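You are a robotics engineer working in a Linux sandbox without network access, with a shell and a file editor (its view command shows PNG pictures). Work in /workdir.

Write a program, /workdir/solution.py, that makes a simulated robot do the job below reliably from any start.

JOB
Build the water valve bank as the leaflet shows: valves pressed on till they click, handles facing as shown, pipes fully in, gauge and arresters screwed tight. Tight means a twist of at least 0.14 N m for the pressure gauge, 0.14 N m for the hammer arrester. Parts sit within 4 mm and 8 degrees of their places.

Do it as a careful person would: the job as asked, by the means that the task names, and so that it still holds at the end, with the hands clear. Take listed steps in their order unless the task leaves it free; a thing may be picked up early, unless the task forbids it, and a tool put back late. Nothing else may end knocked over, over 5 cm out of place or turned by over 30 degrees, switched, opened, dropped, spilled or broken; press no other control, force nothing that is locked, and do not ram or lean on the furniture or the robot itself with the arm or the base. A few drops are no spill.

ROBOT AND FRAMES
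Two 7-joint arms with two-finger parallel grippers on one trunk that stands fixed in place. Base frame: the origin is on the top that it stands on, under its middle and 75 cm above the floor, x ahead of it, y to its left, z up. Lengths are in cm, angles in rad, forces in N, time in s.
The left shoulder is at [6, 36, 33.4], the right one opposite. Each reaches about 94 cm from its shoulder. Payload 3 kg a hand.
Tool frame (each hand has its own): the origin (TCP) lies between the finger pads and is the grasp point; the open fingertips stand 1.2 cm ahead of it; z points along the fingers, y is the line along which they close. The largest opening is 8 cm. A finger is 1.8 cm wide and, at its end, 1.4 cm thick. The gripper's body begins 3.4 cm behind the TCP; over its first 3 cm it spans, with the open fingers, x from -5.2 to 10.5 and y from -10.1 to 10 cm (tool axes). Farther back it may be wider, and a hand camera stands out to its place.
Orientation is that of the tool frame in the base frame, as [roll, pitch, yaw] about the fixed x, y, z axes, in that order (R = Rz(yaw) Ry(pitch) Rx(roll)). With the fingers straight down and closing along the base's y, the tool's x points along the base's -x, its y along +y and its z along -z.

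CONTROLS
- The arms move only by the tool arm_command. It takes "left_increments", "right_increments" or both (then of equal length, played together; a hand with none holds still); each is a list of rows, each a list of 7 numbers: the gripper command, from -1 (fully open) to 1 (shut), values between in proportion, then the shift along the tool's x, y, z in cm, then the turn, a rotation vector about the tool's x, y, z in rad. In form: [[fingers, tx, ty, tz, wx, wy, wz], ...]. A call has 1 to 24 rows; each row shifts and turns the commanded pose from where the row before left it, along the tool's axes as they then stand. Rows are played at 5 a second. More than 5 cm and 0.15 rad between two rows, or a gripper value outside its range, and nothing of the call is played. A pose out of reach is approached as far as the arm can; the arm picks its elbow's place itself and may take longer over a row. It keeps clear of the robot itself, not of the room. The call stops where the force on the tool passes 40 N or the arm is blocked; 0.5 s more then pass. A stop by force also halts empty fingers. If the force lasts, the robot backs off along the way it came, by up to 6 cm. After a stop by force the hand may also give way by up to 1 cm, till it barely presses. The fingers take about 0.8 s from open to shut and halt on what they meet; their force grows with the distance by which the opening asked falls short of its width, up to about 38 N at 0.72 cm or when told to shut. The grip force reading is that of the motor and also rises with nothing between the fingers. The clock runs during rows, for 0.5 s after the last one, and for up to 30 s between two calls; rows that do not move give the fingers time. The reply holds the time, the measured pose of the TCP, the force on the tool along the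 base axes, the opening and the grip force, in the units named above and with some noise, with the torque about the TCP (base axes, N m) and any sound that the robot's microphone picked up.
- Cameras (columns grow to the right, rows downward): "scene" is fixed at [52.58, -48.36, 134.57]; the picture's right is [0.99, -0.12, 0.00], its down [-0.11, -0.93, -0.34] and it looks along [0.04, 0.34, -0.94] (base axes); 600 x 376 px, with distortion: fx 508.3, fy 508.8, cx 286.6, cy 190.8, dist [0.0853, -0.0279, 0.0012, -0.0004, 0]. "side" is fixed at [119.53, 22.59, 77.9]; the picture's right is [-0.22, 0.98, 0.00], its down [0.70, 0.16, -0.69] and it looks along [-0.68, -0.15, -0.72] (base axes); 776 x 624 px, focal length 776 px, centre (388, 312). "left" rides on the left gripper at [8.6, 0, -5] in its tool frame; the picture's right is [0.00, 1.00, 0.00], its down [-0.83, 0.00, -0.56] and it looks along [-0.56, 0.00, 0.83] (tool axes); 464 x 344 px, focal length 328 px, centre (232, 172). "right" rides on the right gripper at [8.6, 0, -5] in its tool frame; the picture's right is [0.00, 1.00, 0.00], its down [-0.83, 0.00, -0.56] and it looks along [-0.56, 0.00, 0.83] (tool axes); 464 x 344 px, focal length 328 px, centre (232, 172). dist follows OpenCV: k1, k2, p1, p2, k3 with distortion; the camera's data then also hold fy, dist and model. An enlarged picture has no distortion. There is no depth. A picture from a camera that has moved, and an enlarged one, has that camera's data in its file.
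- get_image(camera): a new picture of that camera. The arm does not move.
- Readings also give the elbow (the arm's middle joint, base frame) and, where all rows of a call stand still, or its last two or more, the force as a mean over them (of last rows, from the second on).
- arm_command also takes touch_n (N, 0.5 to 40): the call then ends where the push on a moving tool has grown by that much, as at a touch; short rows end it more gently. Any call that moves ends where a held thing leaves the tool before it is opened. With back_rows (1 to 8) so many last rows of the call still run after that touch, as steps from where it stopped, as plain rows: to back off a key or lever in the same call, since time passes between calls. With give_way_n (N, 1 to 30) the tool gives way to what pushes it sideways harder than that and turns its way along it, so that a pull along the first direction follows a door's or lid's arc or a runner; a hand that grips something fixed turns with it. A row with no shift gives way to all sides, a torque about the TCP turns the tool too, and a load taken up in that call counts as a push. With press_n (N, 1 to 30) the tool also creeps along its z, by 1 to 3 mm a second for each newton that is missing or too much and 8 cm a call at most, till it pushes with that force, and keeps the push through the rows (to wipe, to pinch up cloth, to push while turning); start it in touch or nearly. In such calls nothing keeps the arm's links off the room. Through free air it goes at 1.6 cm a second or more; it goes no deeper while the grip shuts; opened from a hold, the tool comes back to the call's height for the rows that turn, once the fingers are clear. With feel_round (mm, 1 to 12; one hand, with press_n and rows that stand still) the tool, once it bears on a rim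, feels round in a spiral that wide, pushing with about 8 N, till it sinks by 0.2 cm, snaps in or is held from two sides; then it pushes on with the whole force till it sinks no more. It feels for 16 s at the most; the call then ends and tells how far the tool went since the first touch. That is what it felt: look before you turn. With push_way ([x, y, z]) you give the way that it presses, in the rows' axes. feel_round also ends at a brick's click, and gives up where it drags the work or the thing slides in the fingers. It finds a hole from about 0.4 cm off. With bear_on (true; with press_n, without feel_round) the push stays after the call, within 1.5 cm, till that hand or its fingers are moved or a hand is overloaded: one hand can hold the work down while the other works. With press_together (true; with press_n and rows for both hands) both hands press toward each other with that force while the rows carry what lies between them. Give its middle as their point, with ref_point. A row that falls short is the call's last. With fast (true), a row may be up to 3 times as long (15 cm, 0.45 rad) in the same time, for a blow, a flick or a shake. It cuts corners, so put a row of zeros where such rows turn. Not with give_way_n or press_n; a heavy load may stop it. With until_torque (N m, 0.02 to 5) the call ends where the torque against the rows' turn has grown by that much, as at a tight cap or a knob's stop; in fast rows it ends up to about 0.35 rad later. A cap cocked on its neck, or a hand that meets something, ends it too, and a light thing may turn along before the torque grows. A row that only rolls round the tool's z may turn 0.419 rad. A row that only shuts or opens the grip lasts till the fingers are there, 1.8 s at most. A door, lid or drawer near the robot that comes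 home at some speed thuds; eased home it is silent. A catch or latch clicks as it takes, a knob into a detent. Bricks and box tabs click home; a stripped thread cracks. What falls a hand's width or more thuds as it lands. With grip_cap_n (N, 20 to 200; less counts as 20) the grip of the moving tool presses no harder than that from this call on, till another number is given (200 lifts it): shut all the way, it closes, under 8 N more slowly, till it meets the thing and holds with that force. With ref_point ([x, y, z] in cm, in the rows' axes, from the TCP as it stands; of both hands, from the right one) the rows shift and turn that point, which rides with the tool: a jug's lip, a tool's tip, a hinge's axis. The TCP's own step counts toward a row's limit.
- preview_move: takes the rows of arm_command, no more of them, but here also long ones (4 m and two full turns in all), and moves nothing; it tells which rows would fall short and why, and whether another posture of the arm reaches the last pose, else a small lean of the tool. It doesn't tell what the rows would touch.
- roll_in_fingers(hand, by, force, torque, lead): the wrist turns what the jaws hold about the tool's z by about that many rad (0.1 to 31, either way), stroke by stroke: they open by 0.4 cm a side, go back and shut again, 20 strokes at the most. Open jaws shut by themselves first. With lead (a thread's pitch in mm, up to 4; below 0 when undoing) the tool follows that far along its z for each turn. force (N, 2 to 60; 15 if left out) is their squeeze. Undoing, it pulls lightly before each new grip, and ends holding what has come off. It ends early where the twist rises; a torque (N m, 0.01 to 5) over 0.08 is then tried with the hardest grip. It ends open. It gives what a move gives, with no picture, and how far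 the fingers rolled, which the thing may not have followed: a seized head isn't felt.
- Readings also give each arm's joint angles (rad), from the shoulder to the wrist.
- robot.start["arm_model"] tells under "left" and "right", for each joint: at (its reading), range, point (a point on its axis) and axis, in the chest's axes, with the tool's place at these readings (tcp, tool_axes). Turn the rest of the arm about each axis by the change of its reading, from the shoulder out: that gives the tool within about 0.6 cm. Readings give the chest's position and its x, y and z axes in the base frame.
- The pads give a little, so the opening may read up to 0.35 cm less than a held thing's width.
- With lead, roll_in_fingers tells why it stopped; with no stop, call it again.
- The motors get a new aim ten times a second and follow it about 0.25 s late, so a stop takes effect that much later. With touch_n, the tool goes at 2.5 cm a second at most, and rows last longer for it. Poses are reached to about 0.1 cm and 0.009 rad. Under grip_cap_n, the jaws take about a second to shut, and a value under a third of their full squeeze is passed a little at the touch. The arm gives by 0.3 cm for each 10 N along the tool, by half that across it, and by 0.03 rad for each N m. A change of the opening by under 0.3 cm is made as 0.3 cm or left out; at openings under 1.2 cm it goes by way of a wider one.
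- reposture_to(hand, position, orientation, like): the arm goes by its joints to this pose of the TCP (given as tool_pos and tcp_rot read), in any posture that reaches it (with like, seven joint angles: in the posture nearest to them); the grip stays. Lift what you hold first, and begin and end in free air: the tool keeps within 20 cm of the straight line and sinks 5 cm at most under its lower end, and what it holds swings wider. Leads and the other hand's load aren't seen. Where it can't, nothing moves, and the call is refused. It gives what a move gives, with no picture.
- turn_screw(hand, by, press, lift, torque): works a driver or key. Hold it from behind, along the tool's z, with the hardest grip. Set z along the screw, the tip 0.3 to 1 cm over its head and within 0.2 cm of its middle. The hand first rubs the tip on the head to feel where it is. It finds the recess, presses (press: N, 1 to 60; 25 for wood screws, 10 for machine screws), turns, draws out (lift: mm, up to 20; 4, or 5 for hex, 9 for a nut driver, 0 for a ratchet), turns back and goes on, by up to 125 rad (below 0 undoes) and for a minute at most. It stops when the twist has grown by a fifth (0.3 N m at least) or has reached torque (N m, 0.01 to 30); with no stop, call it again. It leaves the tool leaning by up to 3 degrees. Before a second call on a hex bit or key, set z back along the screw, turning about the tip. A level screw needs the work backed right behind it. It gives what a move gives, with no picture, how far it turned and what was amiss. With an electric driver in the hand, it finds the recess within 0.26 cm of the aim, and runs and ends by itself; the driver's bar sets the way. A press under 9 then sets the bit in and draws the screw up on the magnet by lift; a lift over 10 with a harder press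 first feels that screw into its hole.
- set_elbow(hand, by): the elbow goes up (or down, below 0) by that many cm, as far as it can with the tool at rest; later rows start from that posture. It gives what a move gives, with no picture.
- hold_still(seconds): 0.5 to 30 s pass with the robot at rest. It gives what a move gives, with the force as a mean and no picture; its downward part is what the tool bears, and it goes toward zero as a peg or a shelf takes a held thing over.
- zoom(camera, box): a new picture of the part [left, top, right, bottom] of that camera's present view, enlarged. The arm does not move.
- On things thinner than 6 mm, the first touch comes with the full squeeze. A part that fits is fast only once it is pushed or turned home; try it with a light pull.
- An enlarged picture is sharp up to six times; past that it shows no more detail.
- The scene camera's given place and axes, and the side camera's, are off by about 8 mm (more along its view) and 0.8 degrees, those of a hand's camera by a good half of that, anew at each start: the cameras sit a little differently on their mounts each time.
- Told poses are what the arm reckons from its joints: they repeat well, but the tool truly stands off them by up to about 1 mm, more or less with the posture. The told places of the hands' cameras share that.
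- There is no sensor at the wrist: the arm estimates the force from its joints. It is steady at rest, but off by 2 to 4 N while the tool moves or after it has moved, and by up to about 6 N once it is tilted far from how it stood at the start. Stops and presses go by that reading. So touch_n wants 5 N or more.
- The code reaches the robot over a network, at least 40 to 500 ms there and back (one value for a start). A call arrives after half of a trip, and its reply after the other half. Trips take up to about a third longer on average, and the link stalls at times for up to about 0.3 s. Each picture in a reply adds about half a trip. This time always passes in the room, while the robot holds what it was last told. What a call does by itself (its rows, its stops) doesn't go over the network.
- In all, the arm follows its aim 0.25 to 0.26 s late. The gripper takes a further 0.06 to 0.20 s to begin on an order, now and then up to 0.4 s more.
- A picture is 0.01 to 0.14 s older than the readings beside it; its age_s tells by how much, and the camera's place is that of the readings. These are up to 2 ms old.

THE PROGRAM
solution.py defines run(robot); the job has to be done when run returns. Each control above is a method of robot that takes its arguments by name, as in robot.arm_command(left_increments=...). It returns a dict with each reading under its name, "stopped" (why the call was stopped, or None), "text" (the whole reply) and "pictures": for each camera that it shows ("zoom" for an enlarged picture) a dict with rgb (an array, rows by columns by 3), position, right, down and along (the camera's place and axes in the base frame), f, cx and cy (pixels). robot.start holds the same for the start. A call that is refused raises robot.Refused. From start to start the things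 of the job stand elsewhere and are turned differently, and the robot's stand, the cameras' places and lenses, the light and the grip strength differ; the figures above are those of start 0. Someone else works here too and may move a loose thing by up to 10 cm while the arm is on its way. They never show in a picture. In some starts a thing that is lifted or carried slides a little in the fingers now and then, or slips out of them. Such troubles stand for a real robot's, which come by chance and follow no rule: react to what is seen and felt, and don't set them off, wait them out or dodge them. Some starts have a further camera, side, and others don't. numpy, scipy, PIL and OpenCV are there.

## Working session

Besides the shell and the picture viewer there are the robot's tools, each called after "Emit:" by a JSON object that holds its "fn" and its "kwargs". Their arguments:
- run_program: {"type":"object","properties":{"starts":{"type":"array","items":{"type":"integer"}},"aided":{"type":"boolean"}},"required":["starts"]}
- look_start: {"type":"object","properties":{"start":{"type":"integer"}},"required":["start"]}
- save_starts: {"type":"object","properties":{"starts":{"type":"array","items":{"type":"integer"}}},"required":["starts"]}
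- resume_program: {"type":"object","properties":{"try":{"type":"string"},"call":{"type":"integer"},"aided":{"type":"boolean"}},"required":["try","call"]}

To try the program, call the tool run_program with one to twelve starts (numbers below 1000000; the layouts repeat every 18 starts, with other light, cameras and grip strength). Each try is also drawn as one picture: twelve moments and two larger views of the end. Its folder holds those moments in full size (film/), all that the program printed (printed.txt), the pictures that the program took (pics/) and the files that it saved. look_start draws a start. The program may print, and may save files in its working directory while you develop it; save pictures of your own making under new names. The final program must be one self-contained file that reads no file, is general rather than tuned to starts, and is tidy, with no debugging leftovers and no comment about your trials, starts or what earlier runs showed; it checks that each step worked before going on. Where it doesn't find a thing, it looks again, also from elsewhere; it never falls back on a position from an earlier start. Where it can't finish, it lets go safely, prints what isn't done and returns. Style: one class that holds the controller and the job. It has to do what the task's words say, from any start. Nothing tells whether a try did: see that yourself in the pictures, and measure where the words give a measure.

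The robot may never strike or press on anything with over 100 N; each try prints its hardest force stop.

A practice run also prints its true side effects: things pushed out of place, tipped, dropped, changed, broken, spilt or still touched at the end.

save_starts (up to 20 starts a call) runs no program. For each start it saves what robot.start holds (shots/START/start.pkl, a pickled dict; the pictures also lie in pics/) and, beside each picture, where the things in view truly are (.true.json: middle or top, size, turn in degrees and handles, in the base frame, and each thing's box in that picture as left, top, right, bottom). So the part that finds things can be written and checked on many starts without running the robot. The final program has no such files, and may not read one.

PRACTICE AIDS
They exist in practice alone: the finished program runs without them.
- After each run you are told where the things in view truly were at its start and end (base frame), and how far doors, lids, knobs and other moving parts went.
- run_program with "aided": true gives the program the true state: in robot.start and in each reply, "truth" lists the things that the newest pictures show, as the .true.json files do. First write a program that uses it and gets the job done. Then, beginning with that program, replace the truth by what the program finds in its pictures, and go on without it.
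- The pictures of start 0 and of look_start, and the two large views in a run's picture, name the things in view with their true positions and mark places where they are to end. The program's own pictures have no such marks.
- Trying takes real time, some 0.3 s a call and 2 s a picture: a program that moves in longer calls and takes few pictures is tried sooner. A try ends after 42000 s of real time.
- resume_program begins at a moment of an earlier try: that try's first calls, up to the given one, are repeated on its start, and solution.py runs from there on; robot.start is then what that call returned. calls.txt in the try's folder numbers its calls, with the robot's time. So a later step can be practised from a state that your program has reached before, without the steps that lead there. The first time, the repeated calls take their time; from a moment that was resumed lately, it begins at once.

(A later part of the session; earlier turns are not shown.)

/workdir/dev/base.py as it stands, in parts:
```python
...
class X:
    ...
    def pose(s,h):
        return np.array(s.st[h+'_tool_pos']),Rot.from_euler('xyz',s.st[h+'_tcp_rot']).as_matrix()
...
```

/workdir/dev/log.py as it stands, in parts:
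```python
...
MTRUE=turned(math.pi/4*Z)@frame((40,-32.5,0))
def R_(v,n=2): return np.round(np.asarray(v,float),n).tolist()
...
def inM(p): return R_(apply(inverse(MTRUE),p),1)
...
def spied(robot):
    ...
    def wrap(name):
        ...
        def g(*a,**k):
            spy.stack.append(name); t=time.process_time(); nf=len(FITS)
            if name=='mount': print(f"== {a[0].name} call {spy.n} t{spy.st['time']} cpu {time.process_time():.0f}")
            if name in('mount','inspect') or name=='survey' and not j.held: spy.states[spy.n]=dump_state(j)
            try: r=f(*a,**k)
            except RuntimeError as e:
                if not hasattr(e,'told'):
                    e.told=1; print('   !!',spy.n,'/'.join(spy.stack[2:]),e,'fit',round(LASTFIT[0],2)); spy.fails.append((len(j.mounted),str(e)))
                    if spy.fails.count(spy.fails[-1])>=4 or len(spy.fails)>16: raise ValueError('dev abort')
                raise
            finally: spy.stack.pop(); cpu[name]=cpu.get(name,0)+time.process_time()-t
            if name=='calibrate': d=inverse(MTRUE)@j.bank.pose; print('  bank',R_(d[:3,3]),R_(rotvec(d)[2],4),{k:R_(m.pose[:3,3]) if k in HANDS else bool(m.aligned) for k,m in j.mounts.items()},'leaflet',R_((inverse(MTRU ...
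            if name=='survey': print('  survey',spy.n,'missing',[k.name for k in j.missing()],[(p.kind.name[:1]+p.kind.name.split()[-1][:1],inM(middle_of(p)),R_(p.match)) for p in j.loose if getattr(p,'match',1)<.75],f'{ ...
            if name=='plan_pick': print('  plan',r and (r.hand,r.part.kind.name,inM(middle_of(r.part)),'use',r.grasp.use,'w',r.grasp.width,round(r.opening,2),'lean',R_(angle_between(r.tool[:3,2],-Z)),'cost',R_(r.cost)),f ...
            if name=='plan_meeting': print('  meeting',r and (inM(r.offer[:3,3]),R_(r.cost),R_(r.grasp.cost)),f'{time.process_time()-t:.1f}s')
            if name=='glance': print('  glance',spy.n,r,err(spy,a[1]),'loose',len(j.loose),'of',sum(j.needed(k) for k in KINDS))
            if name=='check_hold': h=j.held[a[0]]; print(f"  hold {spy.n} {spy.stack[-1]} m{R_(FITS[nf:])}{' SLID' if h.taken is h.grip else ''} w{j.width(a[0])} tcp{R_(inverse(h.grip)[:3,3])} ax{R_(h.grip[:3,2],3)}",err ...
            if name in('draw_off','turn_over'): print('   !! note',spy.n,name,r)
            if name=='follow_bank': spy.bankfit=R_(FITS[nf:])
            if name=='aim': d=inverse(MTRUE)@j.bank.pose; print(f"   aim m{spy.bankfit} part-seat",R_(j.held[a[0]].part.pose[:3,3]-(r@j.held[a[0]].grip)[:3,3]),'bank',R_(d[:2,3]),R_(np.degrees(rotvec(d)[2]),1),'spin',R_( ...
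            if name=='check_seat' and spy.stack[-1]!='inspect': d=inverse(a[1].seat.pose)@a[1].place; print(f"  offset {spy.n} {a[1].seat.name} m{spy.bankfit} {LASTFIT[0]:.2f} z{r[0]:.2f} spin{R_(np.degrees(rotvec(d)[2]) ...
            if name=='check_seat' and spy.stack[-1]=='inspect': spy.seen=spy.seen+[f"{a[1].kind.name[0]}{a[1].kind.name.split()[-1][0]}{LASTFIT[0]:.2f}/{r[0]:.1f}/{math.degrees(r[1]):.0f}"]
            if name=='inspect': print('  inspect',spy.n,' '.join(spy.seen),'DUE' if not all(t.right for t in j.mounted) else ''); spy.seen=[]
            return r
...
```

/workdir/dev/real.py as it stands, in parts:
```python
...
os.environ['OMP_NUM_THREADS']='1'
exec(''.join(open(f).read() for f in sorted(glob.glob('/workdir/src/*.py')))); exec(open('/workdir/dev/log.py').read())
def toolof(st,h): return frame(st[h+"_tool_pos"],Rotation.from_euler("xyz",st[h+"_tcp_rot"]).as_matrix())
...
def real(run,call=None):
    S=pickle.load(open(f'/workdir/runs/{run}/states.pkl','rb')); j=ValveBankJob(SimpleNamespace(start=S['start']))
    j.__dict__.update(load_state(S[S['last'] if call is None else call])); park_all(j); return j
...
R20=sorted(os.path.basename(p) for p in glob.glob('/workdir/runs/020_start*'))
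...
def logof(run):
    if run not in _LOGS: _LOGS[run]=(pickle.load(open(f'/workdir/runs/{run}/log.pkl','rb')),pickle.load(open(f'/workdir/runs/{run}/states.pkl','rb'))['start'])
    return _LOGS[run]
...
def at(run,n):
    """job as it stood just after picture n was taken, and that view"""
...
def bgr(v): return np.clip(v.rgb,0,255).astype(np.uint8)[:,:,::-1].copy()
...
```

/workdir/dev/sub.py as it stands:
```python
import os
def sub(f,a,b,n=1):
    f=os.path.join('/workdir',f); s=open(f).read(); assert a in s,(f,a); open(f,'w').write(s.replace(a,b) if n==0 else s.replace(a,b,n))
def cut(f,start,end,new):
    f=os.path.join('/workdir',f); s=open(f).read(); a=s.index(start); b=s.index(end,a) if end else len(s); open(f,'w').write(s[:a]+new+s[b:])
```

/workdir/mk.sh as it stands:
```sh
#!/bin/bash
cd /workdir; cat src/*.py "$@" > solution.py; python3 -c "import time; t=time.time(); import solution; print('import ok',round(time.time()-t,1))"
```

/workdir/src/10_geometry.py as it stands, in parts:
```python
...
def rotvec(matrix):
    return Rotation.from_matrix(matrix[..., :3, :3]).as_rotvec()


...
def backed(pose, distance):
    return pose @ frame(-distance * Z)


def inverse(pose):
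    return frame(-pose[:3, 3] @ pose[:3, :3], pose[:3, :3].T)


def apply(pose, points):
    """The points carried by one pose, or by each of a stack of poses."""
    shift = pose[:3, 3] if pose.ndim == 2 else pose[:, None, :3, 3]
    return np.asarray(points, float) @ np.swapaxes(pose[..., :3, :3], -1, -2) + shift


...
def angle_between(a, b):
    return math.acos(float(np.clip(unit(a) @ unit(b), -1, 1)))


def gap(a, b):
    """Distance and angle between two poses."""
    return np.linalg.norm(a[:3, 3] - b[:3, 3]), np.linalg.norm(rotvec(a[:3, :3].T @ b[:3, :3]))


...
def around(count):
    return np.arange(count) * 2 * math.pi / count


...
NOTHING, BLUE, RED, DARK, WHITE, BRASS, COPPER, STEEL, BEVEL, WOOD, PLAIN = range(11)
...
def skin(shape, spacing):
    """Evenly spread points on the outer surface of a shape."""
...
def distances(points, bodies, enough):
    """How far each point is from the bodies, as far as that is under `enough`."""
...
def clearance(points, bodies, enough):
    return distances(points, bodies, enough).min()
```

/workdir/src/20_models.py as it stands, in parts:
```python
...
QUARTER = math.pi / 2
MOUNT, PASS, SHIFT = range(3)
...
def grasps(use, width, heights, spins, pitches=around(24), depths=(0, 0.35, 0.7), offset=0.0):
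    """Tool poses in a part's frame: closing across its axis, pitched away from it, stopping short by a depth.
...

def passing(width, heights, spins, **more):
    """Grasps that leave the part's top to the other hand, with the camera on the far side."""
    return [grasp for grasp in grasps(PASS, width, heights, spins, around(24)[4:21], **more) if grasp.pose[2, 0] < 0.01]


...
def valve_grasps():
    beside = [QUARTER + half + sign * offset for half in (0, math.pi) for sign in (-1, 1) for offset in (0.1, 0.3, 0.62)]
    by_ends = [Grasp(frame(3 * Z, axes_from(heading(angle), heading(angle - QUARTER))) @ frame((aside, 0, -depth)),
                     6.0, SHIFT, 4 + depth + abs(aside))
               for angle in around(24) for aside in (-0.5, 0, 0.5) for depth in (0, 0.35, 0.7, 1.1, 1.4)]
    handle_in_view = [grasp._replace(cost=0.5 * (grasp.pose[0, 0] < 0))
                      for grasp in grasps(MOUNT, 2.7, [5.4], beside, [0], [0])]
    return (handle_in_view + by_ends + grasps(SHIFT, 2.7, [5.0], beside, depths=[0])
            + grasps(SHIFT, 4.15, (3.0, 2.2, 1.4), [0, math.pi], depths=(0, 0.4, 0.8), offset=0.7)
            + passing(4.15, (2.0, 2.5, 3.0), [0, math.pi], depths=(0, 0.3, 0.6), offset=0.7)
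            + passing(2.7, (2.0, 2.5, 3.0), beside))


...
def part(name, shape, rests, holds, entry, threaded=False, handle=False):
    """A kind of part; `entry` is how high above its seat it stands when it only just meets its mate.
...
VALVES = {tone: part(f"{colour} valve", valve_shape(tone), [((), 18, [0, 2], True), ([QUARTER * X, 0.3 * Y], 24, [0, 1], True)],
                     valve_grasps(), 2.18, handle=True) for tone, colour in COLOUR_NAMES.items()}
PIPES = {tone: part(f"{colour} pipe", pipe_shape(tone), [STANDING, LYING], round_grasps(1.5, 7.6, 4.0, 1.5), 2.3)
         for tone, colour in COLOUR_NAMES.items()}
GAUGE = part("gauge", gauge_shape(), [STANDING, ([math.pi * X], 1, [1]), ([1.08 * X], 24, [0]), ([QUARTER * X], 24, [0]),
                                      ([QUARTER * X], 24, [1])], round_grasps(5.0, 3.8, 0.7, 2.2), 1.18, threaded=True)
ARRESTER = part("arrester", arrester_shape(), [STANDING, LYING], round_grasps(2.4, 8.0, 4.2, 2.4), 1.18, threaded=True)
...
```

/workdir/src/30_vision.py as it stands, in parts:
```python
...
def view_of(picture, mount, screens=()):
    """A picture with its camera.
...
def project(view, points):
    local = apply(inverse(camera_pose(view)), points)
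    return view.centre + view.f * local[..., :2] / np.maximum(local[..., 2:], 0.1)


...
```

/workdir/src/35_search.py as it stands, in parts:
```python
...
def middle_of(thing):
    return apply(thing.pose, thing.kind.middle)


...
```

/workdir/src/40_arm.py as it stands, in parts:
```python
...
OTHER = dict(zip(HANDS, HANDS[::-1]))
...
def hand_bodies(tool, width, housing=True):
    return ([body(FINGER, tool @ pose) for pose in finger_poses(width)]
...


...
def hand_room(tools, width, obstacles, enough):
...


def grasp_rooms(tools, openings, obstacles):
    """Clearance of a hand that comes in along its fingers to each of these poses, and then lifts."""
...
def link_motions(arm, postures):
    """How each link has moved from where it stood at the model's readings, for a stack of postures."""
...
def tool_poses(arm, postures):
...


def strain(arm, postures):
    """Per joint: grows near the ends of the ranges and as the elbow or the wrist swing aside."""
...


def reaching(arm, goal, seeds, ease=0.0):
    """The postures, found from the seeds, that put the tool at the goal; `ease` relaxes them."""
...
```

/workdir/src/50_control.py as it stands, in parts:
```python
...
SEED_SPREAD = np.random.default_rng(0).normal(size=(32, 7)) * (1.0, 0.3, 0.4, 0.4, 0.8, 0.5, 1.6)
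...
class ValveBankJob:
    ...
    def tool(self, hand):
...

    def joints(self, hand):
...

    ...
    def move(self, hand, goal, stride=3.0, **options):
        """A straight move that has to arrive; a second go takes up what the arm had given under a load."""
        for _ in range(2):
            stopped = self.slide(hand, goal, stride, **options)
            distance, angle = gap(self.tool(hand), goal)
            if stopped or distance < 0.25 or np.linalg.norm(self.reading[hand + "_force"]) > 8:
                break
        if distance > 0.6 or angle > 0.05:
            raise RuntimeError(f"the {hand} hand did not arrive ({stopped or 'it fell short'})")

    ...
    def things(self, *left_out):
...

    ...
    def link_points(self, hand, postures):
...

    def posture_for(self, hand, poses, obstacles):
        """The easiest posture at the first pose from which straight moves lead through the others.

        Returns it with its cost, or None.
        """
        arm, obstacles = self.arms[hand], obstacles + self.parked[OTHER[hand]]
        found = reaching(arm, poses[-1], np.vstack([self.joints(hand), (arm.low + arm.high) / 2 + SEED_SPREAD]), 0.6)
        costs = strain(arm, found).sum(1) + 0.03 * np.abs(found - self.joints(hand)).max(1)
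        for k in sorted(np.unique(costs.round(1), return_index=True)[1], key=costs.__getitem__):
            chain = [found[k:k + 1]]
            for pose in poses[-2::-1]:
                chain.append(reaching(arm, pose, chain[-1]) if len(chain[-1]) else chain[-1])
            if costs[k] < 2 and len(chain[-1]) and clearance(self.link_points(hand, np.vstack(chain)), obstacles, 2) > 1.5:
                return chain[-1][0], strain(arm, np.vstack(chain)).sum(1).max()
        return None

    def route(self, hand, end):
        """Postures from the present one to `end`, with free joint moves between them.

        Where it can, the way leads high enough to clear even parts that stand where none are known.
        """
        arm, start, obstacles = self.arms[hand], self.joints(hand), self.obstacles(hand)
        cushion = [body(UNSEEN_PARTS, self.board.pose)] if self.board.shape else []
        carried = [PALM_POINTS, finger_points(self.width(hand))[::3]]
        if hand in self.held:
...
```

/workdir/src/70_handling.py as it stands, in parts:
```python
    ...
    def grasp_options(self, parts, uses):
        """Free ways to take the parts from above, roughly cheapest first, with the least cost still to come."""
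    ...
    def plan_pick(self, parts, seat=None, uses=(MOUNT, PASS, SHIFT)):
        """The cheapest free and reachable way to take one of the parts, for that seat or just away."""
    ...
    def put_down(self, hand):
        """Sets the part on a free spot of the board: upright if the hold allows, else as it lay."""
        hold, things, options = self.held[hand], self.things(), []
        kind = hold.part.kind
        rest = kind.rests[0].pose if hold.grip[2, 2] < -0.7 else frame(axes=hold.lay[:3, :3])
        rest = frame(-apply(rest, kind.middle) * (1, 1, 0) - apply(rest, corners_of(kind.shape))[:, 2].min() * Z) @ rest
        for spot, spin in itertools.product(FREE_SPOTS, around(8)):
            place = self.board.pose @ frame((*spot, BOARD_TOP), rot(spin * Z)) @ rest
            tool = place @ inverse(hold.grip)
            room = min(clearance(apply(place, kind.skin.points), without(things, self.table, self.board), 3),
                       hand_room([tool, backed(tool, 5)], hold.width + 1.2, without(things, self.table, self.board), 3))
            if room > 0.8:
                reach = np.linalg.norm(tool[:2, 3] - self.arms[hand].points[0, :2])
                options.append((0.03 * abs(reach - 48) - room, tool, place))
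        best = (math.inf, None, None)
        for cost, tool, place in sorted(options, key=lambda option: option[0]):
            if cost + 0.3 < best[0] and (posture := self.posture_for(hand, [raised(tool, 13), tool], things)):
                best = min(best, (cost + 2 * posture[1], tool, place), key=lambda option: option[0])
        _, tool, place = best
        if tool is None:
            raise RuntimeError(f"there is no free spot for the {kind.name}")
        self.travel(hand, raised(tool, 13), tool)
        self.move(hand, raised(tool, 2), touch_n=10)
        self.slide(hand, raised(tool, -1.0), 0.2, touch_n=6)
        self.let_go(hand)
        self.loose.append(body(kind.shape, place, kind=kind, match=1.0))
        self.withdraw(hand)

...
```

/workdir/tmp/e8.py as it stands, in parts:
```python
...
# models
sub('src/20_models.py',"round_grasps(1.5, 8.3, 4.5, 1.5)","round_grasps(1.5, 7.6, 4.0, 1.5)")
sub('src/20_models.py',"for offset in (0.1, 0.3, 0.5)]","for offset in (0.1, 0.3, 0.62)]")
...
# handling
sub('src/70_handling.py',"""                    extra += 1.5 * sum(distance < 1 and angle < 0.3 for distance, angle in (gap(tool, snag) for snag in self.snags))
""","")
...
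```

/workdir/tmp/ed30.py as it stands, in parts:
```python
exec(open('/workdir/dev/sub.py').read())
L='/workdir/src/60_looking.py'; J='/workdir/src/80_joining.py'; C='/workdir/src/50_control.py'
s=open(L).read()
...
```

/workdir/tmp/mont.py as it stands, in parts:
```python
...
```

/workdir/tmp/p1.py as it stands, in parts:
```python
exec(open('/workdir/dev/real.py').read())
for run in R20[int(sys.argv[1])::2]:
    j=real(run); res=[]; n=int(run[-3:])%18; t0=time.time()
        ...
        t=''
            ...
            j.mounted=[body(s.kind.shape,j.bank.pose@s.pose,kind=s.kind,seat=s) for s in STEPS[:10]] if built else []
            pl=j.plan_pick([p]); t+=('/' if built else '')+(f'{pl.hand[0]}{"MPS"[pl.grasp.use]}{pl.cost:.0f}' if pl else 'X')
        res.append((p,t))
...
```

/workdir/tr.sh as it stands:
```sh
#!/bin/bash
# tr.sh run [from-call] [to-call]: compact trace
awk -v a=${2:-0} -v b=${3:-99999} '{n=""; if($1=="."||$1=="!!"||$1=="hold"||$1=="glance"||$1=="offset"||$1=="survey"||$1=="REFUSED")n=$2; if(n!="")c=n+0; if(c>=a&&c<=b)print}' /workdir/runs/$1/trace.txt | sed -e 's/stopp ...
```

```bash
cd /workdir && grep -B3 -A2 leant runs/021_start186/trace.txt | cut -c1-250; W=250 ./tr.sh 028_start222 305 317 | tail -4; cat > tmp/l1.py <<'E'
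exec(open('/workdir/dev/real.py').read())
run='028_start222'; L,_=logof(run); print([(e['n'],e['cam'],e['tag']) for e in L if 314<e['n']<335])
j,v=at(run,320); h='left'; q=j.joints(h); print(q, j.tool(h))
goal=j.tool(h).copy(); goal[:3,3]=(31.23,3.47,4.74); q2=reaching(j.arms[h],goal,q)[0]; print(q2)
mo=link_motions(j.arms[h],q2)[0]
for k,pts in j.arms[h].skins.items():
    P=apply(mo[k],pts)
    for name in('leaflet','stand','bank','table'):
        d=distances(P,[getattr(j,name)],15)
        if d.min()<15: print(k,name,R_(d.min()),R_(P[d.argmin()],0),inM(P[d.argmin()]))
print('leaflet',R_((inverse(MTRUE)@j.leaflet.pose)[:3,3]),rotvec(inverse(MTRUE)@j.leaflet.pose))
print([R_(apply(mo[k],j.arms[h].points[k]),0) for k in range(7)])
st=logof(run)[1]
ims=[]
for cam in('scene','side'):
    if cam in st['pictures']:
        vv=view_of(st['pictures'][cam],j.mounts[cam]); im=cv2.resize(bgr(vv),None,fx=1.5,fy=1.5)
        for k,pts in j.arms[h].skins.items():
            for p in project(vv,apply(mo[k],pts))*1.5: cv2.circle(im,(int(p[0]),int(p[1])),1,(0,255,0) if k!=4 else (0,0,255),-1)
        for b in (j.leaflet,j.stand):
            for p in project(vv,apply(b.pose,skin(b.shape,3).points))*1.5: cv2.circle(im,(int(p[0]),int(p[1])),1,(255,0,0),-1)
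        ims.append(im)
H=max(i.shape[0] for i in ims); cv2.imwrite('/workdir/tmp/a.png',np.hstack([np.pad(i,((0,H-i.shape[0]),(0,0),(0,0))) for i in ims]))
E
python3 tmp/l1.py
```

```text
  plan ('left', 'red valve', [-15.1, 12.1, 2.3], 'use', 2, 'w', 6.0, np.float64(7.6), 'lean', 0.17, 'cost', 5.55) 4.3s
  glance 286 True err[-0.13, -0.06, 0.14] y163.0 t90/90 loose 13 of 12
  glance 288 True err[-0.2, -0.07, 0.15] y163.0 t90/90 loose 13 of 12
    . 290 t795 pick arm_ l {'touch_n': 10} p[31.41, 3.28, 3.73] F[1.4, 0.2, -0.8] Tz-0.04 w7.6  ['the left forearm leant on something, up to 12 N', 'stopped in row 5 (left hand): the arm was blocked; the commanded pose is now the measured one']
   !! 290 fetch/pick the left hand did not arrive (stopped in row 5 (left hand): the arm was blocked; the commanded pose is now the measured one) fit 0.04
red valve at port 3: the left hand did not arrive (stopped in row 5 (left hand): the arm was blocked; the commanded pose is now the measured one)
== red valve at port 3 call 308 t910.1 cpu 148
  plan (right,red valve,[-15.1,12.3,2.3],use,2,w,6.0,np.float64(7.6),lean,0.03,cost,6.09) 6.8s
  glance 311 True err[-0.14,0.13,0.22] y163.0 t90/90 loose 12 of 12
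  plan (left,red valve,[-15.1,12.3,2.3],use,2,w,6.0,np.float64(7.6),lean,0.13,cost,7.8) 21.3s
[(318, 'left', 'mount/fetch/pick'), (320, 'left', 'mount/fetch/pick'), (327, 'scene', 'survey'), (328, 'scene', 'survey'), (329, 'scene', 'survey'), (330, 'scene', 'survey'), (331, 'side', 'survey'), (332, 'side', 'survey'), (333, 'side', 'survey')]
[ 1.834  0.164 -0.892  2.813 -0.271  0.04   0.935] [[-0.932  0.29   0.217 30.22 ]
 [ 0.282  0.957 -0.069  3.89 ]
 [-0.228 -0.003 -0.974  9.48 ]
 [ 0.     0.     0.     1.   ]]
[ 1.454  0.346 -0.465  2.754 -0.02  -0.098  0.753]
1 stand 9.63 [7.0, 27.0, 48.0] [-16.3, 46.4, 48.0]
2 stand 7.13 [6.0, 10.0, 61.0] [-29.3, 35.3, 61.0]
4 leaflet 2.81 [14.0, 12.0, 19.0] [-22.0, 31.1, 18.9]
4 stand 6.58 [9.0, 6.0, 39.0] [-29.4, 30.5, 38.5]
5 leaflet 5.05 [19.0, 14.0, 19.0] [-16.8, 28.7, 19.3]
5 stand 14.44 [20.0, 17.0, 23.0] [-13.4, 30.5, 22.5]
5 bank 8.6 [31.0, 5.0, 15.0] [-14.7, 14.4, 15.1]
5 table 13.99 [29.0, 4.0, 14.0] [-16.5, 14.8, 14.0]
leaflet [-0.82, 23.53, -0.0] [-0. -0. -0.]
[[6.0, 36.0, 33.0], [6.0, 36.0, 33.0], [7.0, 25.0, 63.0], [12.0, 19.0, 61.0], [22.0, 12.0, 23.0], [22.0, 12.0, 23.0], [29.0, 4.0, 14.0]]
```

View /workdir/tmp/a.png

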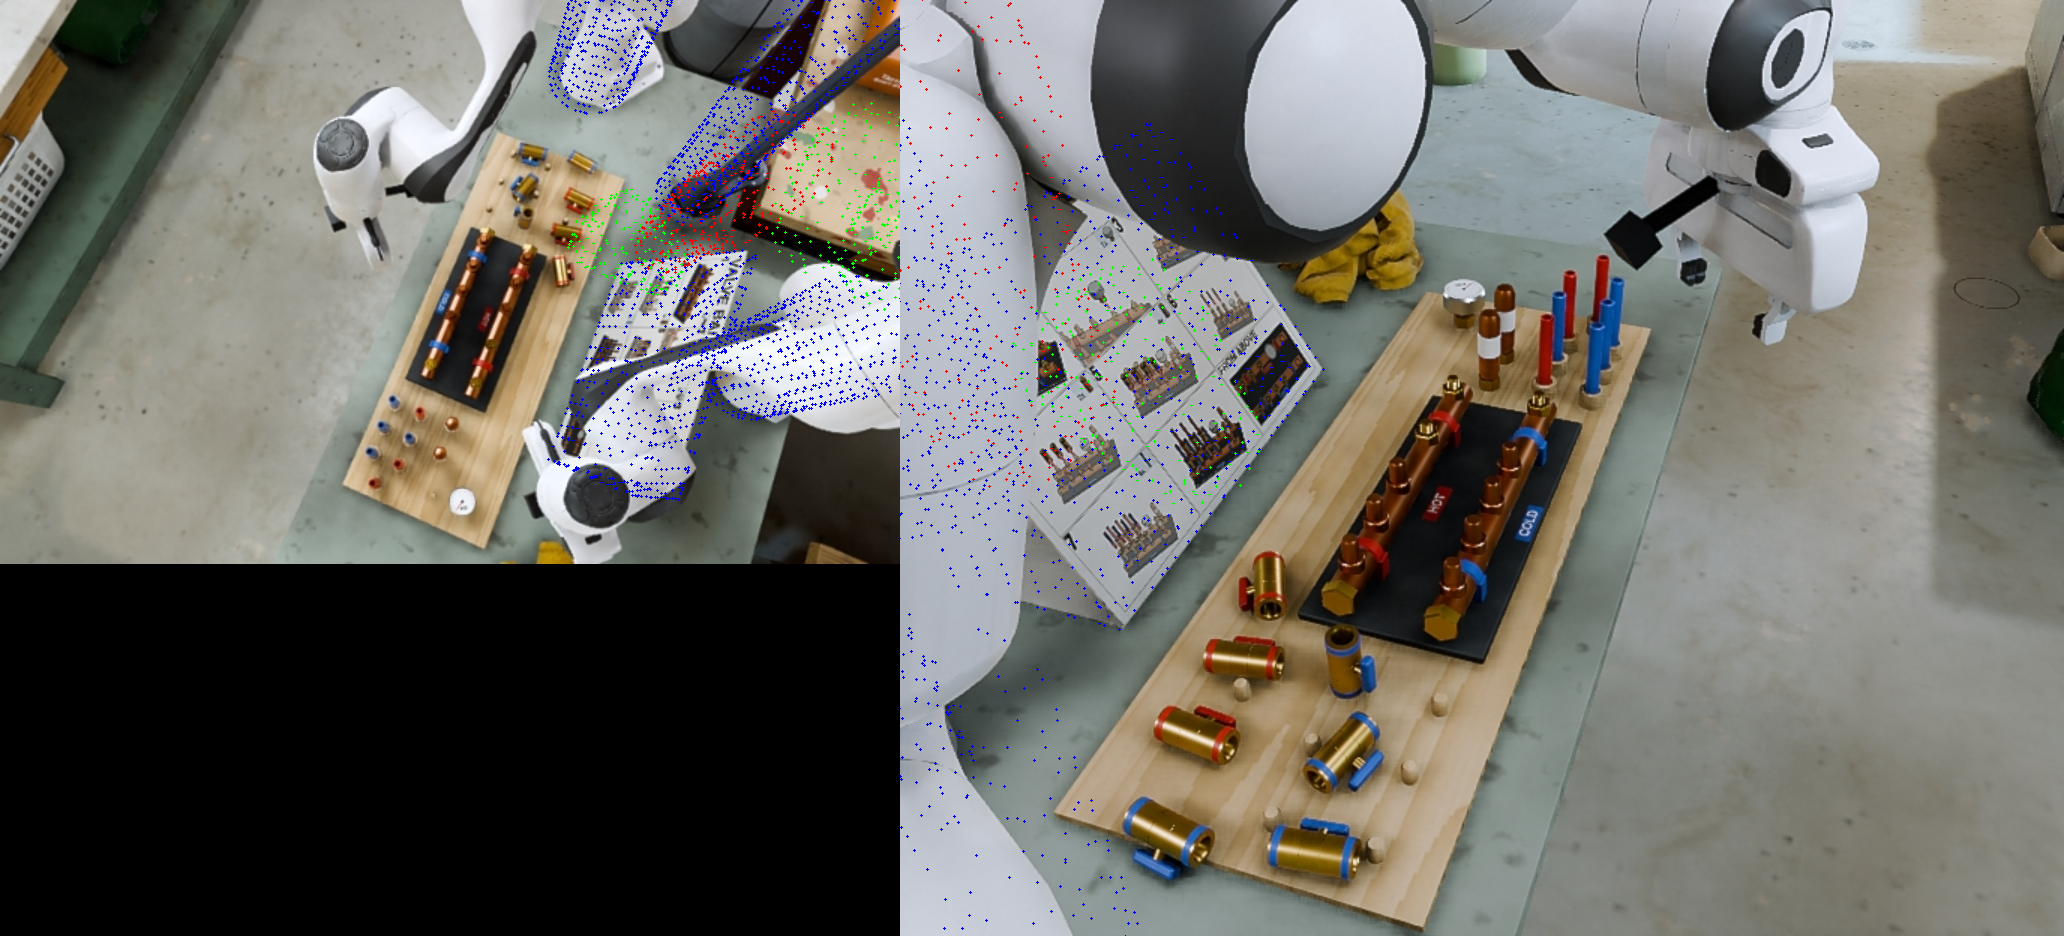

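```bash
cd /workdir && cat > tmp/l2.py <<'E'
exec(open('/workdir/dev/real.py').read())
def gaps(j,h,q):
    mo=link_motions(j.arms[h],q)[0]; return {k:R_(distances(apply(mo[k],pts),[j.leaflet],15).min(),1) for k,pts in j.arms[h].skins.items() if k>3}
for run,a,b,end in(('028_start222',318,320,(31.23,3.47,4.74)),('021_start186',286,288,(31.41,3.28,3.73))):
  try:
    h='left'; j,v=at(run,a); qa=j.joints(h); j,v=at(run,b); qb=j.joints(h); tb=j.tool(h)
    print(run,qa,qb,reaching(j.arms[h],tb,qa)[0],sep='\n'); print(gaps(j,h,qa),gaps(j,h,qb),gaps(j,h,reaching(j.arms[h],tb,qa)[0]))
    g=tb.copy(); g[:3,3]=end
    for seed in (qb,qb+(qb-qa)*.5,qb+(qb-qa)*1.):
        q=reaching(j.arms[h],g,seed)[0]; print(q,gaps(j,h,q))
    print(j.arms[h].low,j.arms[h].high)
  except Exception as e: print(run,repr(e))
# drift statistics over picks
import collections
for run in ['030_start234','030_start239']:
    L,_=logof(run); out=[]
    P=[e for e in L if e['tag'].endswith('pick') and e['pic']['f']<340 and not e['held']]
    for e1,e2 in zip(P,P[1:]):
        if e2['n']-e1['n']<=3 and e1['cam']==e2['cam']:
            h=e1['cam']; j,_=at(run,e1['n']); qa=j.joints(h); j,_=at(run,e2['n']); qb=j.joints(h); qp=reaching(j.arms[h],tool_poses(j.arms[h],qb)[0],qa)
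            if len(qp): out.append(R_(np.linalg.norm(j.link_points(h,qp)-j.link_points(h,qb),axis=1).max(),1))
    print(run,out)
E
python3 tmp/l2.py
```

```text
028_start222
[ 1.864 -0.351 -1.004  2.742 -0.698  0.593  1.159]
[ 1.834  0.164 -0.892  2.813 -0.271  0.04   0.935]
[ 1.851  0.167 -0.901  2.815 -0.232  0.04   0.906]
{4: 9.4, 5: 13.9} {4: 3.5, 5: 6.9} {4: 3.7, 5: 6.8}
[ 1.454  0.346 -0.465  2.754 -0.02  -0.098  0.753] {4: 2.8, 5: 5.0}
[ 1.448  0.346 -0.495  2.751 -0.179 -0.097  0.878] {4: 2.3, 5: 5.2}
[ 1.455  0.346 -0.454  2.754  0.031 -0.098  0.712] {4: 3.0, 5: 4.9}
[-2.862 -1.728 -2.862  0.105 -2.862 -0.576 -3.648] [2.862 1.728 2.862 3.037 2.862 3.124 2.077]
021_start186
[ 1.782 -0.333 -0.915  2.77  -0.726  0.548  1.203]
[ 1.794  0.169 -0.894  2.798 -0.515  0.038  1.141]
[ 1.799  0.171 -0.896  2.798 -0.503  0.037  1.131]
{4: 7.4, 5: 12.5} {4: 2.0, 5: 6.9} {4: 2.0, 5: 6.9}
[ 1.481  0.402 -0.51   2.738 -0.158 -0.142  0.888] {4: 1.1, 5: 4.0}
[ 1.486  0.411 -0.587  2.716 -0.489 -0.138  1.159] {4: 0.2, 5: 5.2}
[ 1.486  0.411 -0.584  2.717 -0.474 -0.138  1.146] {4: 0.2, 5: 5.2}
[-2.862 -1.728 -2.862  0.105 -2.862 -0.576 -3.648] [2.862 1.728 2.862 3.037 2.862 3.124 2.077]
030_start234 [0.1, 0.1, 0.8, 0.5, 0.6, 0.0, 0.2, 0.3, 0.0, 0.2, 0.1, 0.1, 0.7, 0.3, 0.4, 0.1, 0.3, 0.1, 0.3, 0.4, 0.1, 0.0, 0.2, 0.1, 0.1, 0.2, 0.1]
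030_start239 [0.2, 0.1, 0.1, 0.1, 0.4, 0.4, 0.1, 0.3, 6.3, 0.0, 0.3, 0.0, 0.1, 0.2, 0.0, 0.1, 0.2, 0.1, 0.1]
```

```bash
cd /workdir && cat > tmp/g1.py <<'E'
exec(open('/workdir/dev/real.py').read())
import collections
for kind in (VALVES[RED],GAUGE,ARRESTER,PIPES[RED]):
    T=collections.defaultdict(list); mounting=[g for g in kind.grasps if g.use==MOUNT]
    if not kind.handle: mounting=mounting[::2]
    P=[g for g in kind.grasps if g.use==PASS]; n=0
    for g in P:
        pitch=round(math.degrees(math.acos(-g.pose[2,2])))
        tcp=g.pose[:3,3]; 
        if pitch>106: continue
        key=(g.width,pitch,round(g.cost-2,2))
        if not kind.handle and T[key]: continue
        giving=hand_bodies(np.eye(4),g.width)+hand_bodies(np.eye(4),g.width+1.6)
        T[key].append(max(hand_room([backed(inverse(g.pose)@m.pose,d) for d in (0,3,7)],m.width+1.4,giving,1.0) for m in mounting))
    print(kind.name,len(P))
    for w,p in sorted({k[:2] for k in T}): print('  ',w,p,{k[2]:(R_(min(v),1),R_(max(v),1)) for k,v in sorted(T.items()) if k[:2]==(w,p)})
E
python3 tmp/g1.py
```

```text
red valve 1134
   2.7 60 {0.0: (-0.5, -0.4), 0.3: (-0.5, -0.3), 0.35: (-0.5, -0.4), 0.6: (-0.4, -0.4), 0.65: (-0.5, -0.3), 0.7: (-0.5, -0.4), 0.95: (-0.8, -0.6), 1.0: (-0.6, -0.5), 1.3: (-0.3, -0.3)}
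   2.7 75 {0.0: (0.9, 0.9), 0.3: (0.4, 0.4), 0.35: (0.9, 0.9), 0.6: (-0.0, -0.0), 0.65: (0.5, 0.5), 0.7: (0.9, 0.9), 0.95: (-0.0, -0.0), 1.0: (0.5, 0.5), 1.3: (-0.0, -0.0)}
   2.7 90 {0.0: (1.0, 1.0), 0.3: (0.8, 0.8), 0.35: (1.0, 1.0), 0.6: (0.3, 0.3), 0.65: (0.8, 0.8), 0.7: (1.0, 1.0), 0.95: (0.3, 0.3), 1.0: (0.8, 0.8), 1.3: (0.3, 0.3)}
   2.7 105 {0.0: (1.0, 1.0), 0.3: (0.5, 0.7), 0.35: (1.0, 1.0), 0.6: (0.0, 0.5), 0.65: (0.5, 0.9), 0.7: (1.0, 1.0), 0.95: (0.1, 0.6), 1.0: (0.6, 1.0), 1.3: (0.4, 0.6)}
   4.15 60 {0.0: (-1.0, -1.0), 0.3: (-1.0, -0.7), 0.6: (-1.0, -0.6), 0.9: (-0.9, -0.8), 1.2: (-0.9, -0.9)}
   4.15 75 {0.0: (-0.3, -0.2), 0.3: (-0.3, -0.1), 0.6: (-0.6, -0.1), 0.9: (-0.5, -0.4), 1.2: (-0.5, -0.5)}
   4.15 90 {0.0: (0.3, 0.3), 0.3: (0.3, 0.6), 0.6: (0.2, 0.9), 0.9: (0.3, 0.7), 1.2: (0.3, 0.3)}
   4.15 105 {0.0: (1.0, 1.0), 0.3: (0.7, 1.0), 0.6: (0.5, 1.0), 0.9: (0.8, 1.0), 1.2: (0.9, 0.9)}
gauge 648
   2.2 60 {0.0: (-0.4, -0.4), 0.35: (-0.3, -0.3), 0.7: (-0.3, -0.3)}
   2.2 75 {0.0: (0.6, 0.6), 0.35: (0.7, 0.7), 0.7: (0.7, 0.7)}
   2.2 90 {0.0: (1.0, 1.0), 0.35: (1.0, 1.0), 0.7: (1.0, 1.0)}
   2.2 105 {0.0: (0.9, 0.9), 0.35: (1.0, 1.0), 0.7: (1.0, 1.0)}
arrester 648
   2.4 60 {0.0: (-0.3, -0.3), 0.35: (-0.3, -0.3), 0.7: (-0.3, -0.3)}
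   2.4 75 {0.0: (0.9, 0.9), 0.35: (1.0, 1.0), 0.7: (1.0, 1.0)}
   2.4 90 {0.0: (1.0, 1.0), 0.35: (1.0, 1.0), 0.7: (1.0, 1.0)}
   2.4 105 {0.0: (1.0, 1.0), 0.35: (1.0, 1.0), 0.7: (1.0, 1.0)}
red pipe 648
   1.5 60 {0.0: (-0.5, -0.5), 0.35: (-0.3, -0.3), 0.7: (-0.3, -0.3)}
   1.5 75 {0.0: (0.8, 0.8), 0.35: (1.0, 1.0), 0.7: (1.0, 1.0)}
   1.5 90 {0.0: (1.0, 1.0), 0.35: (1.0, 1.0), 0.7: (1.0, 1.0)}
   1.5 105 {0.0: (1.0, 1.0), 0.35: (1.0, 1.0), 0.7: (1.0, 1.0)}
```

```bash
cd /workdir && python3 - <<'E'
exec(open('/workdir/dev/sub.py').read())
sub('src/20_models.py','''def passing(width, heights, spins, **more):
    """Grasps that leave the part's top to the other hand, with the camera on the far side."""
    return [grasp for grasp in grasps(PASS, width, heights, spins, around(24)[4:21], **more) if grasp.pose[2, 0] < 0.01]
''','''def passing(width, heights, spins, least_pitch=1.3, **more):
    """Grasps that leave the part's top to the other hand, with the camera on the far side."""
    pitches = [pitch for pitch in around(24) if math.cos(pitch) < math.cos(least_pitch)]
    return [grasp for grasp in grasps(PASS, width, heights, spins, pitches, **more) if grasp.pose[2, 0] < 0.01]
''')
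sub('src/20_models.py','''grasps(SHIFT, 2.7, [5.0], beside, depths=[0])
            + grasps(SHIFT, 4.15, (3.0, 2.2, 1.4), [0, math.pi], depths=(0, 0.4, 0.8), offset=0.7)
            + passing(4.15, (2.0, 2.5, 3.0), [0, math.pi], depths=(0, 0.3, 0.6), offset=0.7)''','''grasps(SHIFT, 2.7, (5.0, 3.0, 1.0), beside, depths=[0])
            + grasps(SHIFT, 4.15, (3.0, 2.2, 3.8, 1.4, 4.6), [0, math.pi], depths=(0, 0.4, 0.8), offset=0.7)
            + passing(4.15, (2.0, 2.5, 3.0), [0, math.pi], 1.5, depths=(0, 0.3, 0.6), offset=0.7)''')
sub('src/50_control.py','''            if costs[k] < 2 and len(chain[-1]) and clearance(self.link_points(hand, np.vstack(chain)), obstacles, 2) > 1.5:
                return chain[-1][0], strain(arm, np.vstack(chain)).sum(1).max()
''','''            if costs[k] < 2 and len(chain[-1]):
                points = self.link_points(hand, np.vstack(chain))
                if clearance(points, obstacles, 2) > 1.5 and clearance(points, [self.leaflet], 5) > 4:
                    return chain[-1][0], strain(arm, np.vstack(chain)).sum(1).max()
''')
sub('src/70_handling.py','''                options.append((0.03 * abs(reach - 48) - room, tool, place))
''','''                options.append((0.03 * abs(reach - 48) + 0.02 * gap(place, hold.part.pose)[0] - room, tool, place))
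''')
sub('dev/log.py',"            if name=='follow_bank':","""            if name=='pick' and not r: p=a[0]; tl=p.part.pose@p.flip@p.grasp.pose@p.skew; print('  abort',spy.n,R_(gap(tl,p.tool)),'room',R_(grasp_rooms(tl[None],np.array([p.opening]),j.things())[0]),R_(tl[:3,3]-p.tool[:3,3]))
            if name=='put_down': print('  put',inM(middle_of(j.loose[-1])),R_(j.loose[-1].pose[2,2]))
            if name=='follow_bank':""")
E
./mk.sh dev/log.py; (python3 tmp/p1.py 0 > tmp/p1_0.txt & python3 tmp/p1.py 1 > tmp/p1_1.txt; wait); cat tmp/p1_0.txt tmp/p1_1.txt | tr -d "'" | sed 's/, /,/g'
```

```text
import ok 1.1
1 [([-18,-13],rP3/rP3),([-39,-6],lS6/lS6),([-24,14],lP4/lP4),([-32,8],lP4/lP4),([-21,6],lP4/rS6),([-39,7],lS7/lS7),([-31,18],X/X)] 69
3 [([-7,15],lP3/lP3),([-14,-13],rP3/rP3),([-24,15],lP3/lP3),([-26,1],rS5/rS5),([-36,-4],lS5/lS5),([-39,8],lS6/lS6),([-28,-11],rP3/rP3)] 35
6 [([-15,12],rS5/rS7),([-32,10],lS6/lS6),([-24,10],lP3/lP3),([-38,-3],lP3/lP3),([-40,8],lS6/lS6),([-30,-1],lS5/lS5),([-23,2],lM0/lS5)] 41
9 [([-10,14],lP4/lP4),([-32,-13],lP4/lP4),([-32,1],lS5/lS5),([-40,-10],lP4/lP4),([-24,14],rP4/rP4),([-16,12],rS6/X),([-35,8],lS5/lS5)] 41
11 [([-22,7],lP5/lP5),([-23,14],lS6/lS6),([-29,-11],rP4/rP4),([-23,-11],rP3/rP3),([-30,12],lP4/lP4),([-33,2],lP4/lP4),([-40,9],lS6/lS6)] 33
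14 [([-42,7],lS6/lS6),([-20,-14],rP3/rP3),([-26,14],lS5/lS5),([-29,8],rS5/rS5),([-10,12],lP3/lP3),([-34,-7],lM0/lM0),([-24,-2],rP4/rP4)] 26
2 [([0,-13],lP5/rS5),([-21,-14],rP3/rP3),([-34,-4],lS4/lS4),([-40,4],lS6/lS6),([-24,16],lP4/lP4),([-36,13],lS6/lS6),([-41,-2],lP4/lP4)] 44
5 [([-38,-9],lP4/lP4),([2,16],rP3/rP4),([-21,-10],rP4/rP4),([-27,17],lP4/lP4),([-29,6],lP4/lP4),([-37,6],lP4/lP4),([-36,13],rP5/rP5)] 19
7 [([-19,13],lP3/lP3),([-25,16],rS6/rS6),([-23,-12],lP3/lP3),([-30,12],lP4/lP4),([-38,-9],lS6/lS6),([-39,10],lP5/lP5),([-29,-12],lP4/lP4)] 43
10 [([-21,17],rS5/rS5),([-33,7],lP3/lP3),([-21,-2],lS6/rS6),([-39,-13],lS5/lS5),([-27,15],rS6/rS6),([-34,15],lS7/lS7),([-29,-12],lP3/lP3)] 66
13 [([-39,4],lS6/lS6),([-21,10],rS6/rS6),([-11,15],rP3/rP3),([-25,-8],lP5/lP5),([-36,-11],lP4/lP4),([-32,8],lP3/lP3),([-26,9],lM0/lM0)] 32
17 [([-12,19],rS5/rS5),([-1,16],lS5/lS5),([-35,5],lP5/lP5),([-31,-13],lP4/lP4),([-31,16],rS6/rS6),([-24,6],lP4/lS6),([-20,12],lP3/lP3)] 34
```

```bash
cd /workdir && python3 - <<'E'
exec(open('/workdir/dev/sub.py').read())
cut('src/50_control.py','''    def posture_for(''','''    def route(''','''    def posture_for(self, hand, poses, obstacles):
        """The easiest posture at the first pose from which straight moves lead through the others.

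        Returns it with its cost, or None. Passing close to the leaflet costs extra, as its place is less sure.
        """
        arm, obstacles, options = self.arms[hand], obstacles + self.parked[OTHER[hand]], []
        found = reaching(arm, poses[-1], np.vstack([self.joints(hand), (arm.low + arm.high) / 2 + SEED_SPREAD]), 0.6)
        costs = strain(arm, found).sum(1) + 0.03 * np.abs(found - self.joints(hand)).max(1)
        for k in sorted(np.unique(costs.round(1), return_index=True)[1], key=costs.__getitem__):
            chain = [found[k:k + 1]]
            for pose in poses[-2::-1]:
                chain.append(reaching(arm, pose, chain[-1]) if len(chain[-1]) else chain[-1])
            if costs[k] < 2 and len(chain[-1]) and clearance(points := self.link_points(hand, np.vstack(chain)), obstacles, 2) > 1.5:
                closeness = 4.5 - clearance(points, [self.leaflet], 4.5)
                options.append((chain[-1][0], strain(arm, np.vstack(chain)).sum(1).max() + 1.5 * closeness))
                if not closeness:
                    break
        return min(options, key=lambda option: option[1], default=None)

''')
sub('src/50_control.py','''        if distance > 0.6 or angle > 0.05:
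''','''        if "leant on" in self.reading["text"]:
            raise RuntimeError(f"the {hand} arm has met something")
        if distance > 0.6 or angle > 0.05:
''')
sub('tmp/p1.py',"""{pl.cost:.0f}' if pl else 'X')""","""{pl.cost:.0f}{lc(j,pl)}' if pl else 'X')""")
sub('tmp/p1.py',"for run in R20","""def lc(j,pl):
    way=[backed(pl.tool,16),backed(pl.tool,7),pl.tool]; q=[j.posture_for(pl.hand,way,j.things())[0]]
    for p in way[1:]: q.append(reaching(j.arms[pl.hand],p,q[-1])[0])
    c=clearance(j.link_points(pl.hand,np.array(q)),[j.leaflet],4.5); return f'({c:.1f})' if c<4.5 else ''
for run in R20""")
E
./mk.sh dev/log.py; (python3 tmp/p1.py 0 > tmp/p1_0.txt & python3 tmp/p1.py 1 > tmp/p1_1.txt; wait); cat tmp/p1_0.txt tmp/p1_1.txt | tr -d "'" | sed 's/, /,/g'
```

```text
import ok 1.2
1 [([-18,-13],rP3/rP3),([-39,-6],lS6/lS6),([-24,14],lP4/lP4),([-32,8],lP4/lP4),([-21,6],lP4/rS6),([-39,7],lS7/lS7),([-31,18],X/X)] 69
3 [([-7,15],lP3/lP3),([-14,-13],rP3/rP3),([-24,15],lP3(4.3)/lP3(4.3)),([-26,1],rS5/rS5),([-36,-4],lS5/lS5),([-39,8],lS6/lS6),([-28,-11],rP3/rP3)] 34
6 [([-15,12],rS5/rS7),([-32,10],lS6/lS6),([-24,10],lP3/lP3),([-38,-3],lP3/lP3),([-40,8],lS6/lS6),([-30,-1],lS5/lS5),([-23,2],lM0/lS5)] 40
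9 [([-10,14],lP4/lP4),([-32,-13],lP4/lP4),([-32,1],lS5/lS5),([-40,-10],lP4/lP4),([-24,14],rP4/rP4),([-16,12],rS6/X),([-35,8],lS5/lS5)] 40
11 [([-22,7],lP5/lP5),([-23,14],lS6/lS6),([-29,-11],rP4/rP4),([-23,-11],rP3/rP3),([-30,12],lP4/lP4),([-33,2],lP4/lP4),([-40,9],lS6/lS6)] 31
14 [([-42,7],lS6/lS6),([-20,-14],rP3/rP3),([-26,14],lS5/lS5),([-29,8],rS5/rS5),([-10,12],lP3/lP3),([-34,-7],lM0/lM0),([-24,-2],rP4/rP4)] 26
2 [([0,-13],lP5/rS5),([-21,-14],rP3/rP3),([-34,-4],lS4/lS4),([-40,4],lS6/lS6),([-24,16],lP4/lP4),([-36,13],lS6/lS6),([-41,-2],lP4/lP4)] 44Traceback (most recent call last):
  File "/workdir/tmp/p1.py", line 13, in <module>
    pl=j.plan_pick([p]); t+=('/' if built else '')+(f'{pl.hand[0]}{"MPS"[pl.grasp.use]}{pl.cost:.0f}{lc(j,pl)}' if pl else 'X')
                                                                                                     ~~^^^^^^
  File "/workdir/tmp/p1.py", line 4, in lc
    for p in way[1:]: q.append(reaching(j.arms[pl.hand],p,q[-1])[0])
                               ~~~~~~~~~~~~~~~~~~~~~~~~~~~~~~~~~^^^
IndexError: index 0 is out of bounds for axis 0 with size 0
```

```bash
cd /workdir && grep -n "closeness\|leant on" src/*.py && sed -n '/^def passing/,/^# The hand may/p' src/20_models.py && cat tmp/p1_1.txt | tail -3 && cat > tmp/p2.py <<'E'
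exec(open('/workdir/dev/real.py').read())
j=real(R20[0]); j.loose=[p for p in j.loose if p.kind not in (GAUGE,ARRESTER)]
p=min((p for p in j.loose if p.kind.handle),key=lambda p:np.linalg.norm(np.subtract(inM(middle_of(p))[:2],(-31,18))))
print(inM(middle_of(p)),(inverse(MTRUE)@p.pose)[:3,:3])
opts=[o for c,o in j.grasp_options([p],(MOUNT,PASS,SHIFT))]; print(len(opts),Counter((o.grasp.use,o.grasp.width) for o in opts))
old=[g for g in grasps(PASS,4.15,(2.0,2.5,3.0),[0,math.pi],around(24)[4:21],depths=(0,.3,.6),offset=.7) if g.pose[2,0]<.01]
beside=[QUARTER+h+s*o for h in (0,math.pi) for s in (-1,1) for o in (.1,.3,.62)]
old+=[g for g in grasps(PASS,2.7,(2.0,2.5,3.0),beside,around(24)[4:21]) if g.pose[2,0]<.01]
p.kind.grasps=old; pl=j.plan_pick([p])
print(pl and (pl.hand,pl.grasp.width,R_(pl.grasp.pose[:3,3]),round(math.degrees(math.acos(-pl.grasp.pose[2,2]))),R_(pl.cost),R_(angle_between(pl.tool[:3,2],-Z))))
E
python3 tmp/p2.py
```

```text
src/50_control.py:93:        if "leant on" in self.reading["text"]:
src/50_control.py:136:                closeness = 4.5 - clearance(points, [self.leaflet], 4.5)
src/50_control.py:137:                options.append((chain[-1][0], strain(arm, np.vstack(chain)).sum(1).max() + 1.5 * closeness))
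src/50_control.py:138:                if not closeness:
def passing(width, heights, spins, least_pitch=1.3, **more):
    """Grasps that leave the part's top to the other hand, with the camera on the far side."""
    pitches = [pitch for pitch in around(24) if math.cos(pitch) < math.cos(least_pitch)]
    return [grasp for grasp in grasps(PASS, width, heights, spins, pitches, **more) if grasp.pose[2, 0] < 0.01]


def round_grasps(width, top, low, low_width):
    return (grasps(MOUNT, width, [top], around(24), [0], (0, 0.5)) + passing(low_width, [low], around(24))
            + grasps(SHIFT, width, [top], around(24), [-0.17, -0.1, 0.1, 0.17, *around(24)], (0, 0.5)))


def valve_grasps():
    beside = [QUARTER + half + sign * offset for half in (0, math.pi) for sign in (-1, 1) for offset in (0.1, 0.3, 0.62)]
    by_ends = [Grasp(frame(3 * Z, axes_from(heading(angle), heading(angle - QUARTER))) @ frame((aside, 0, -depth)),
                     6.0, SHIFT, 4 + depth + abs(aside))
               for angle in around(24) for aside in (-0.5, 0, 0.5) for depth in (0, 0.35, 0.7, 1.1, 1.4)]
    handle_in_view = [grasp._replace(cost=0.5 * (grasp.pose[0, 0] < 0))
                      for grasp in grasps(MOUNT, 2.7, [5.4], beside, [0], [0])]
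    return (handle_in_view + by_ends + grasps(SHIFT, 2.7, (5.0, 3.0, 1.0), beside, depths=[0])
            + grasps(SHIFT, 4.15, (3.0, 2.2, 3.8, 1.4, 4.6), [0, math.pi], depths=(0, 0.4, 0.8), offset=0.7)
            + passing(4.15, (2.0, 2.5, 3.0), [0, math.pi], 1.5, depths=(0, 0.3, 0.6), offset=0.7)
            + passing(2.7, (2.0, 2.5, 3.0), beside))


# The hand may stand askew to a grasp by these turns, at a cost: shutting squares the part.
2 [([0, -13], 'lP5/rS5'), ([-21, -14], 'rP3/rP3'), ([-34, -4], 'lS4/lS4'), ([-40, 4], 'lS6/lS6'), ([-24, 16], 'lP4/lP4'), ([-36, 13], 'lS6/lS6'), ([-41, -2], 'lP4/lP4')] 44
[-30.6, 18.0, 2.4] [[ 0.564  0.328  0.758]
 [ 0.592  0.48  -0.648]
 [-0.576  0.814  0.077]]
16 Counter({(1, 2.7): 11, (2, 6.0): 5})
('left', 2.7, [-0.49, 0.35, 2.35], 60, 5.41, 0.48)
```

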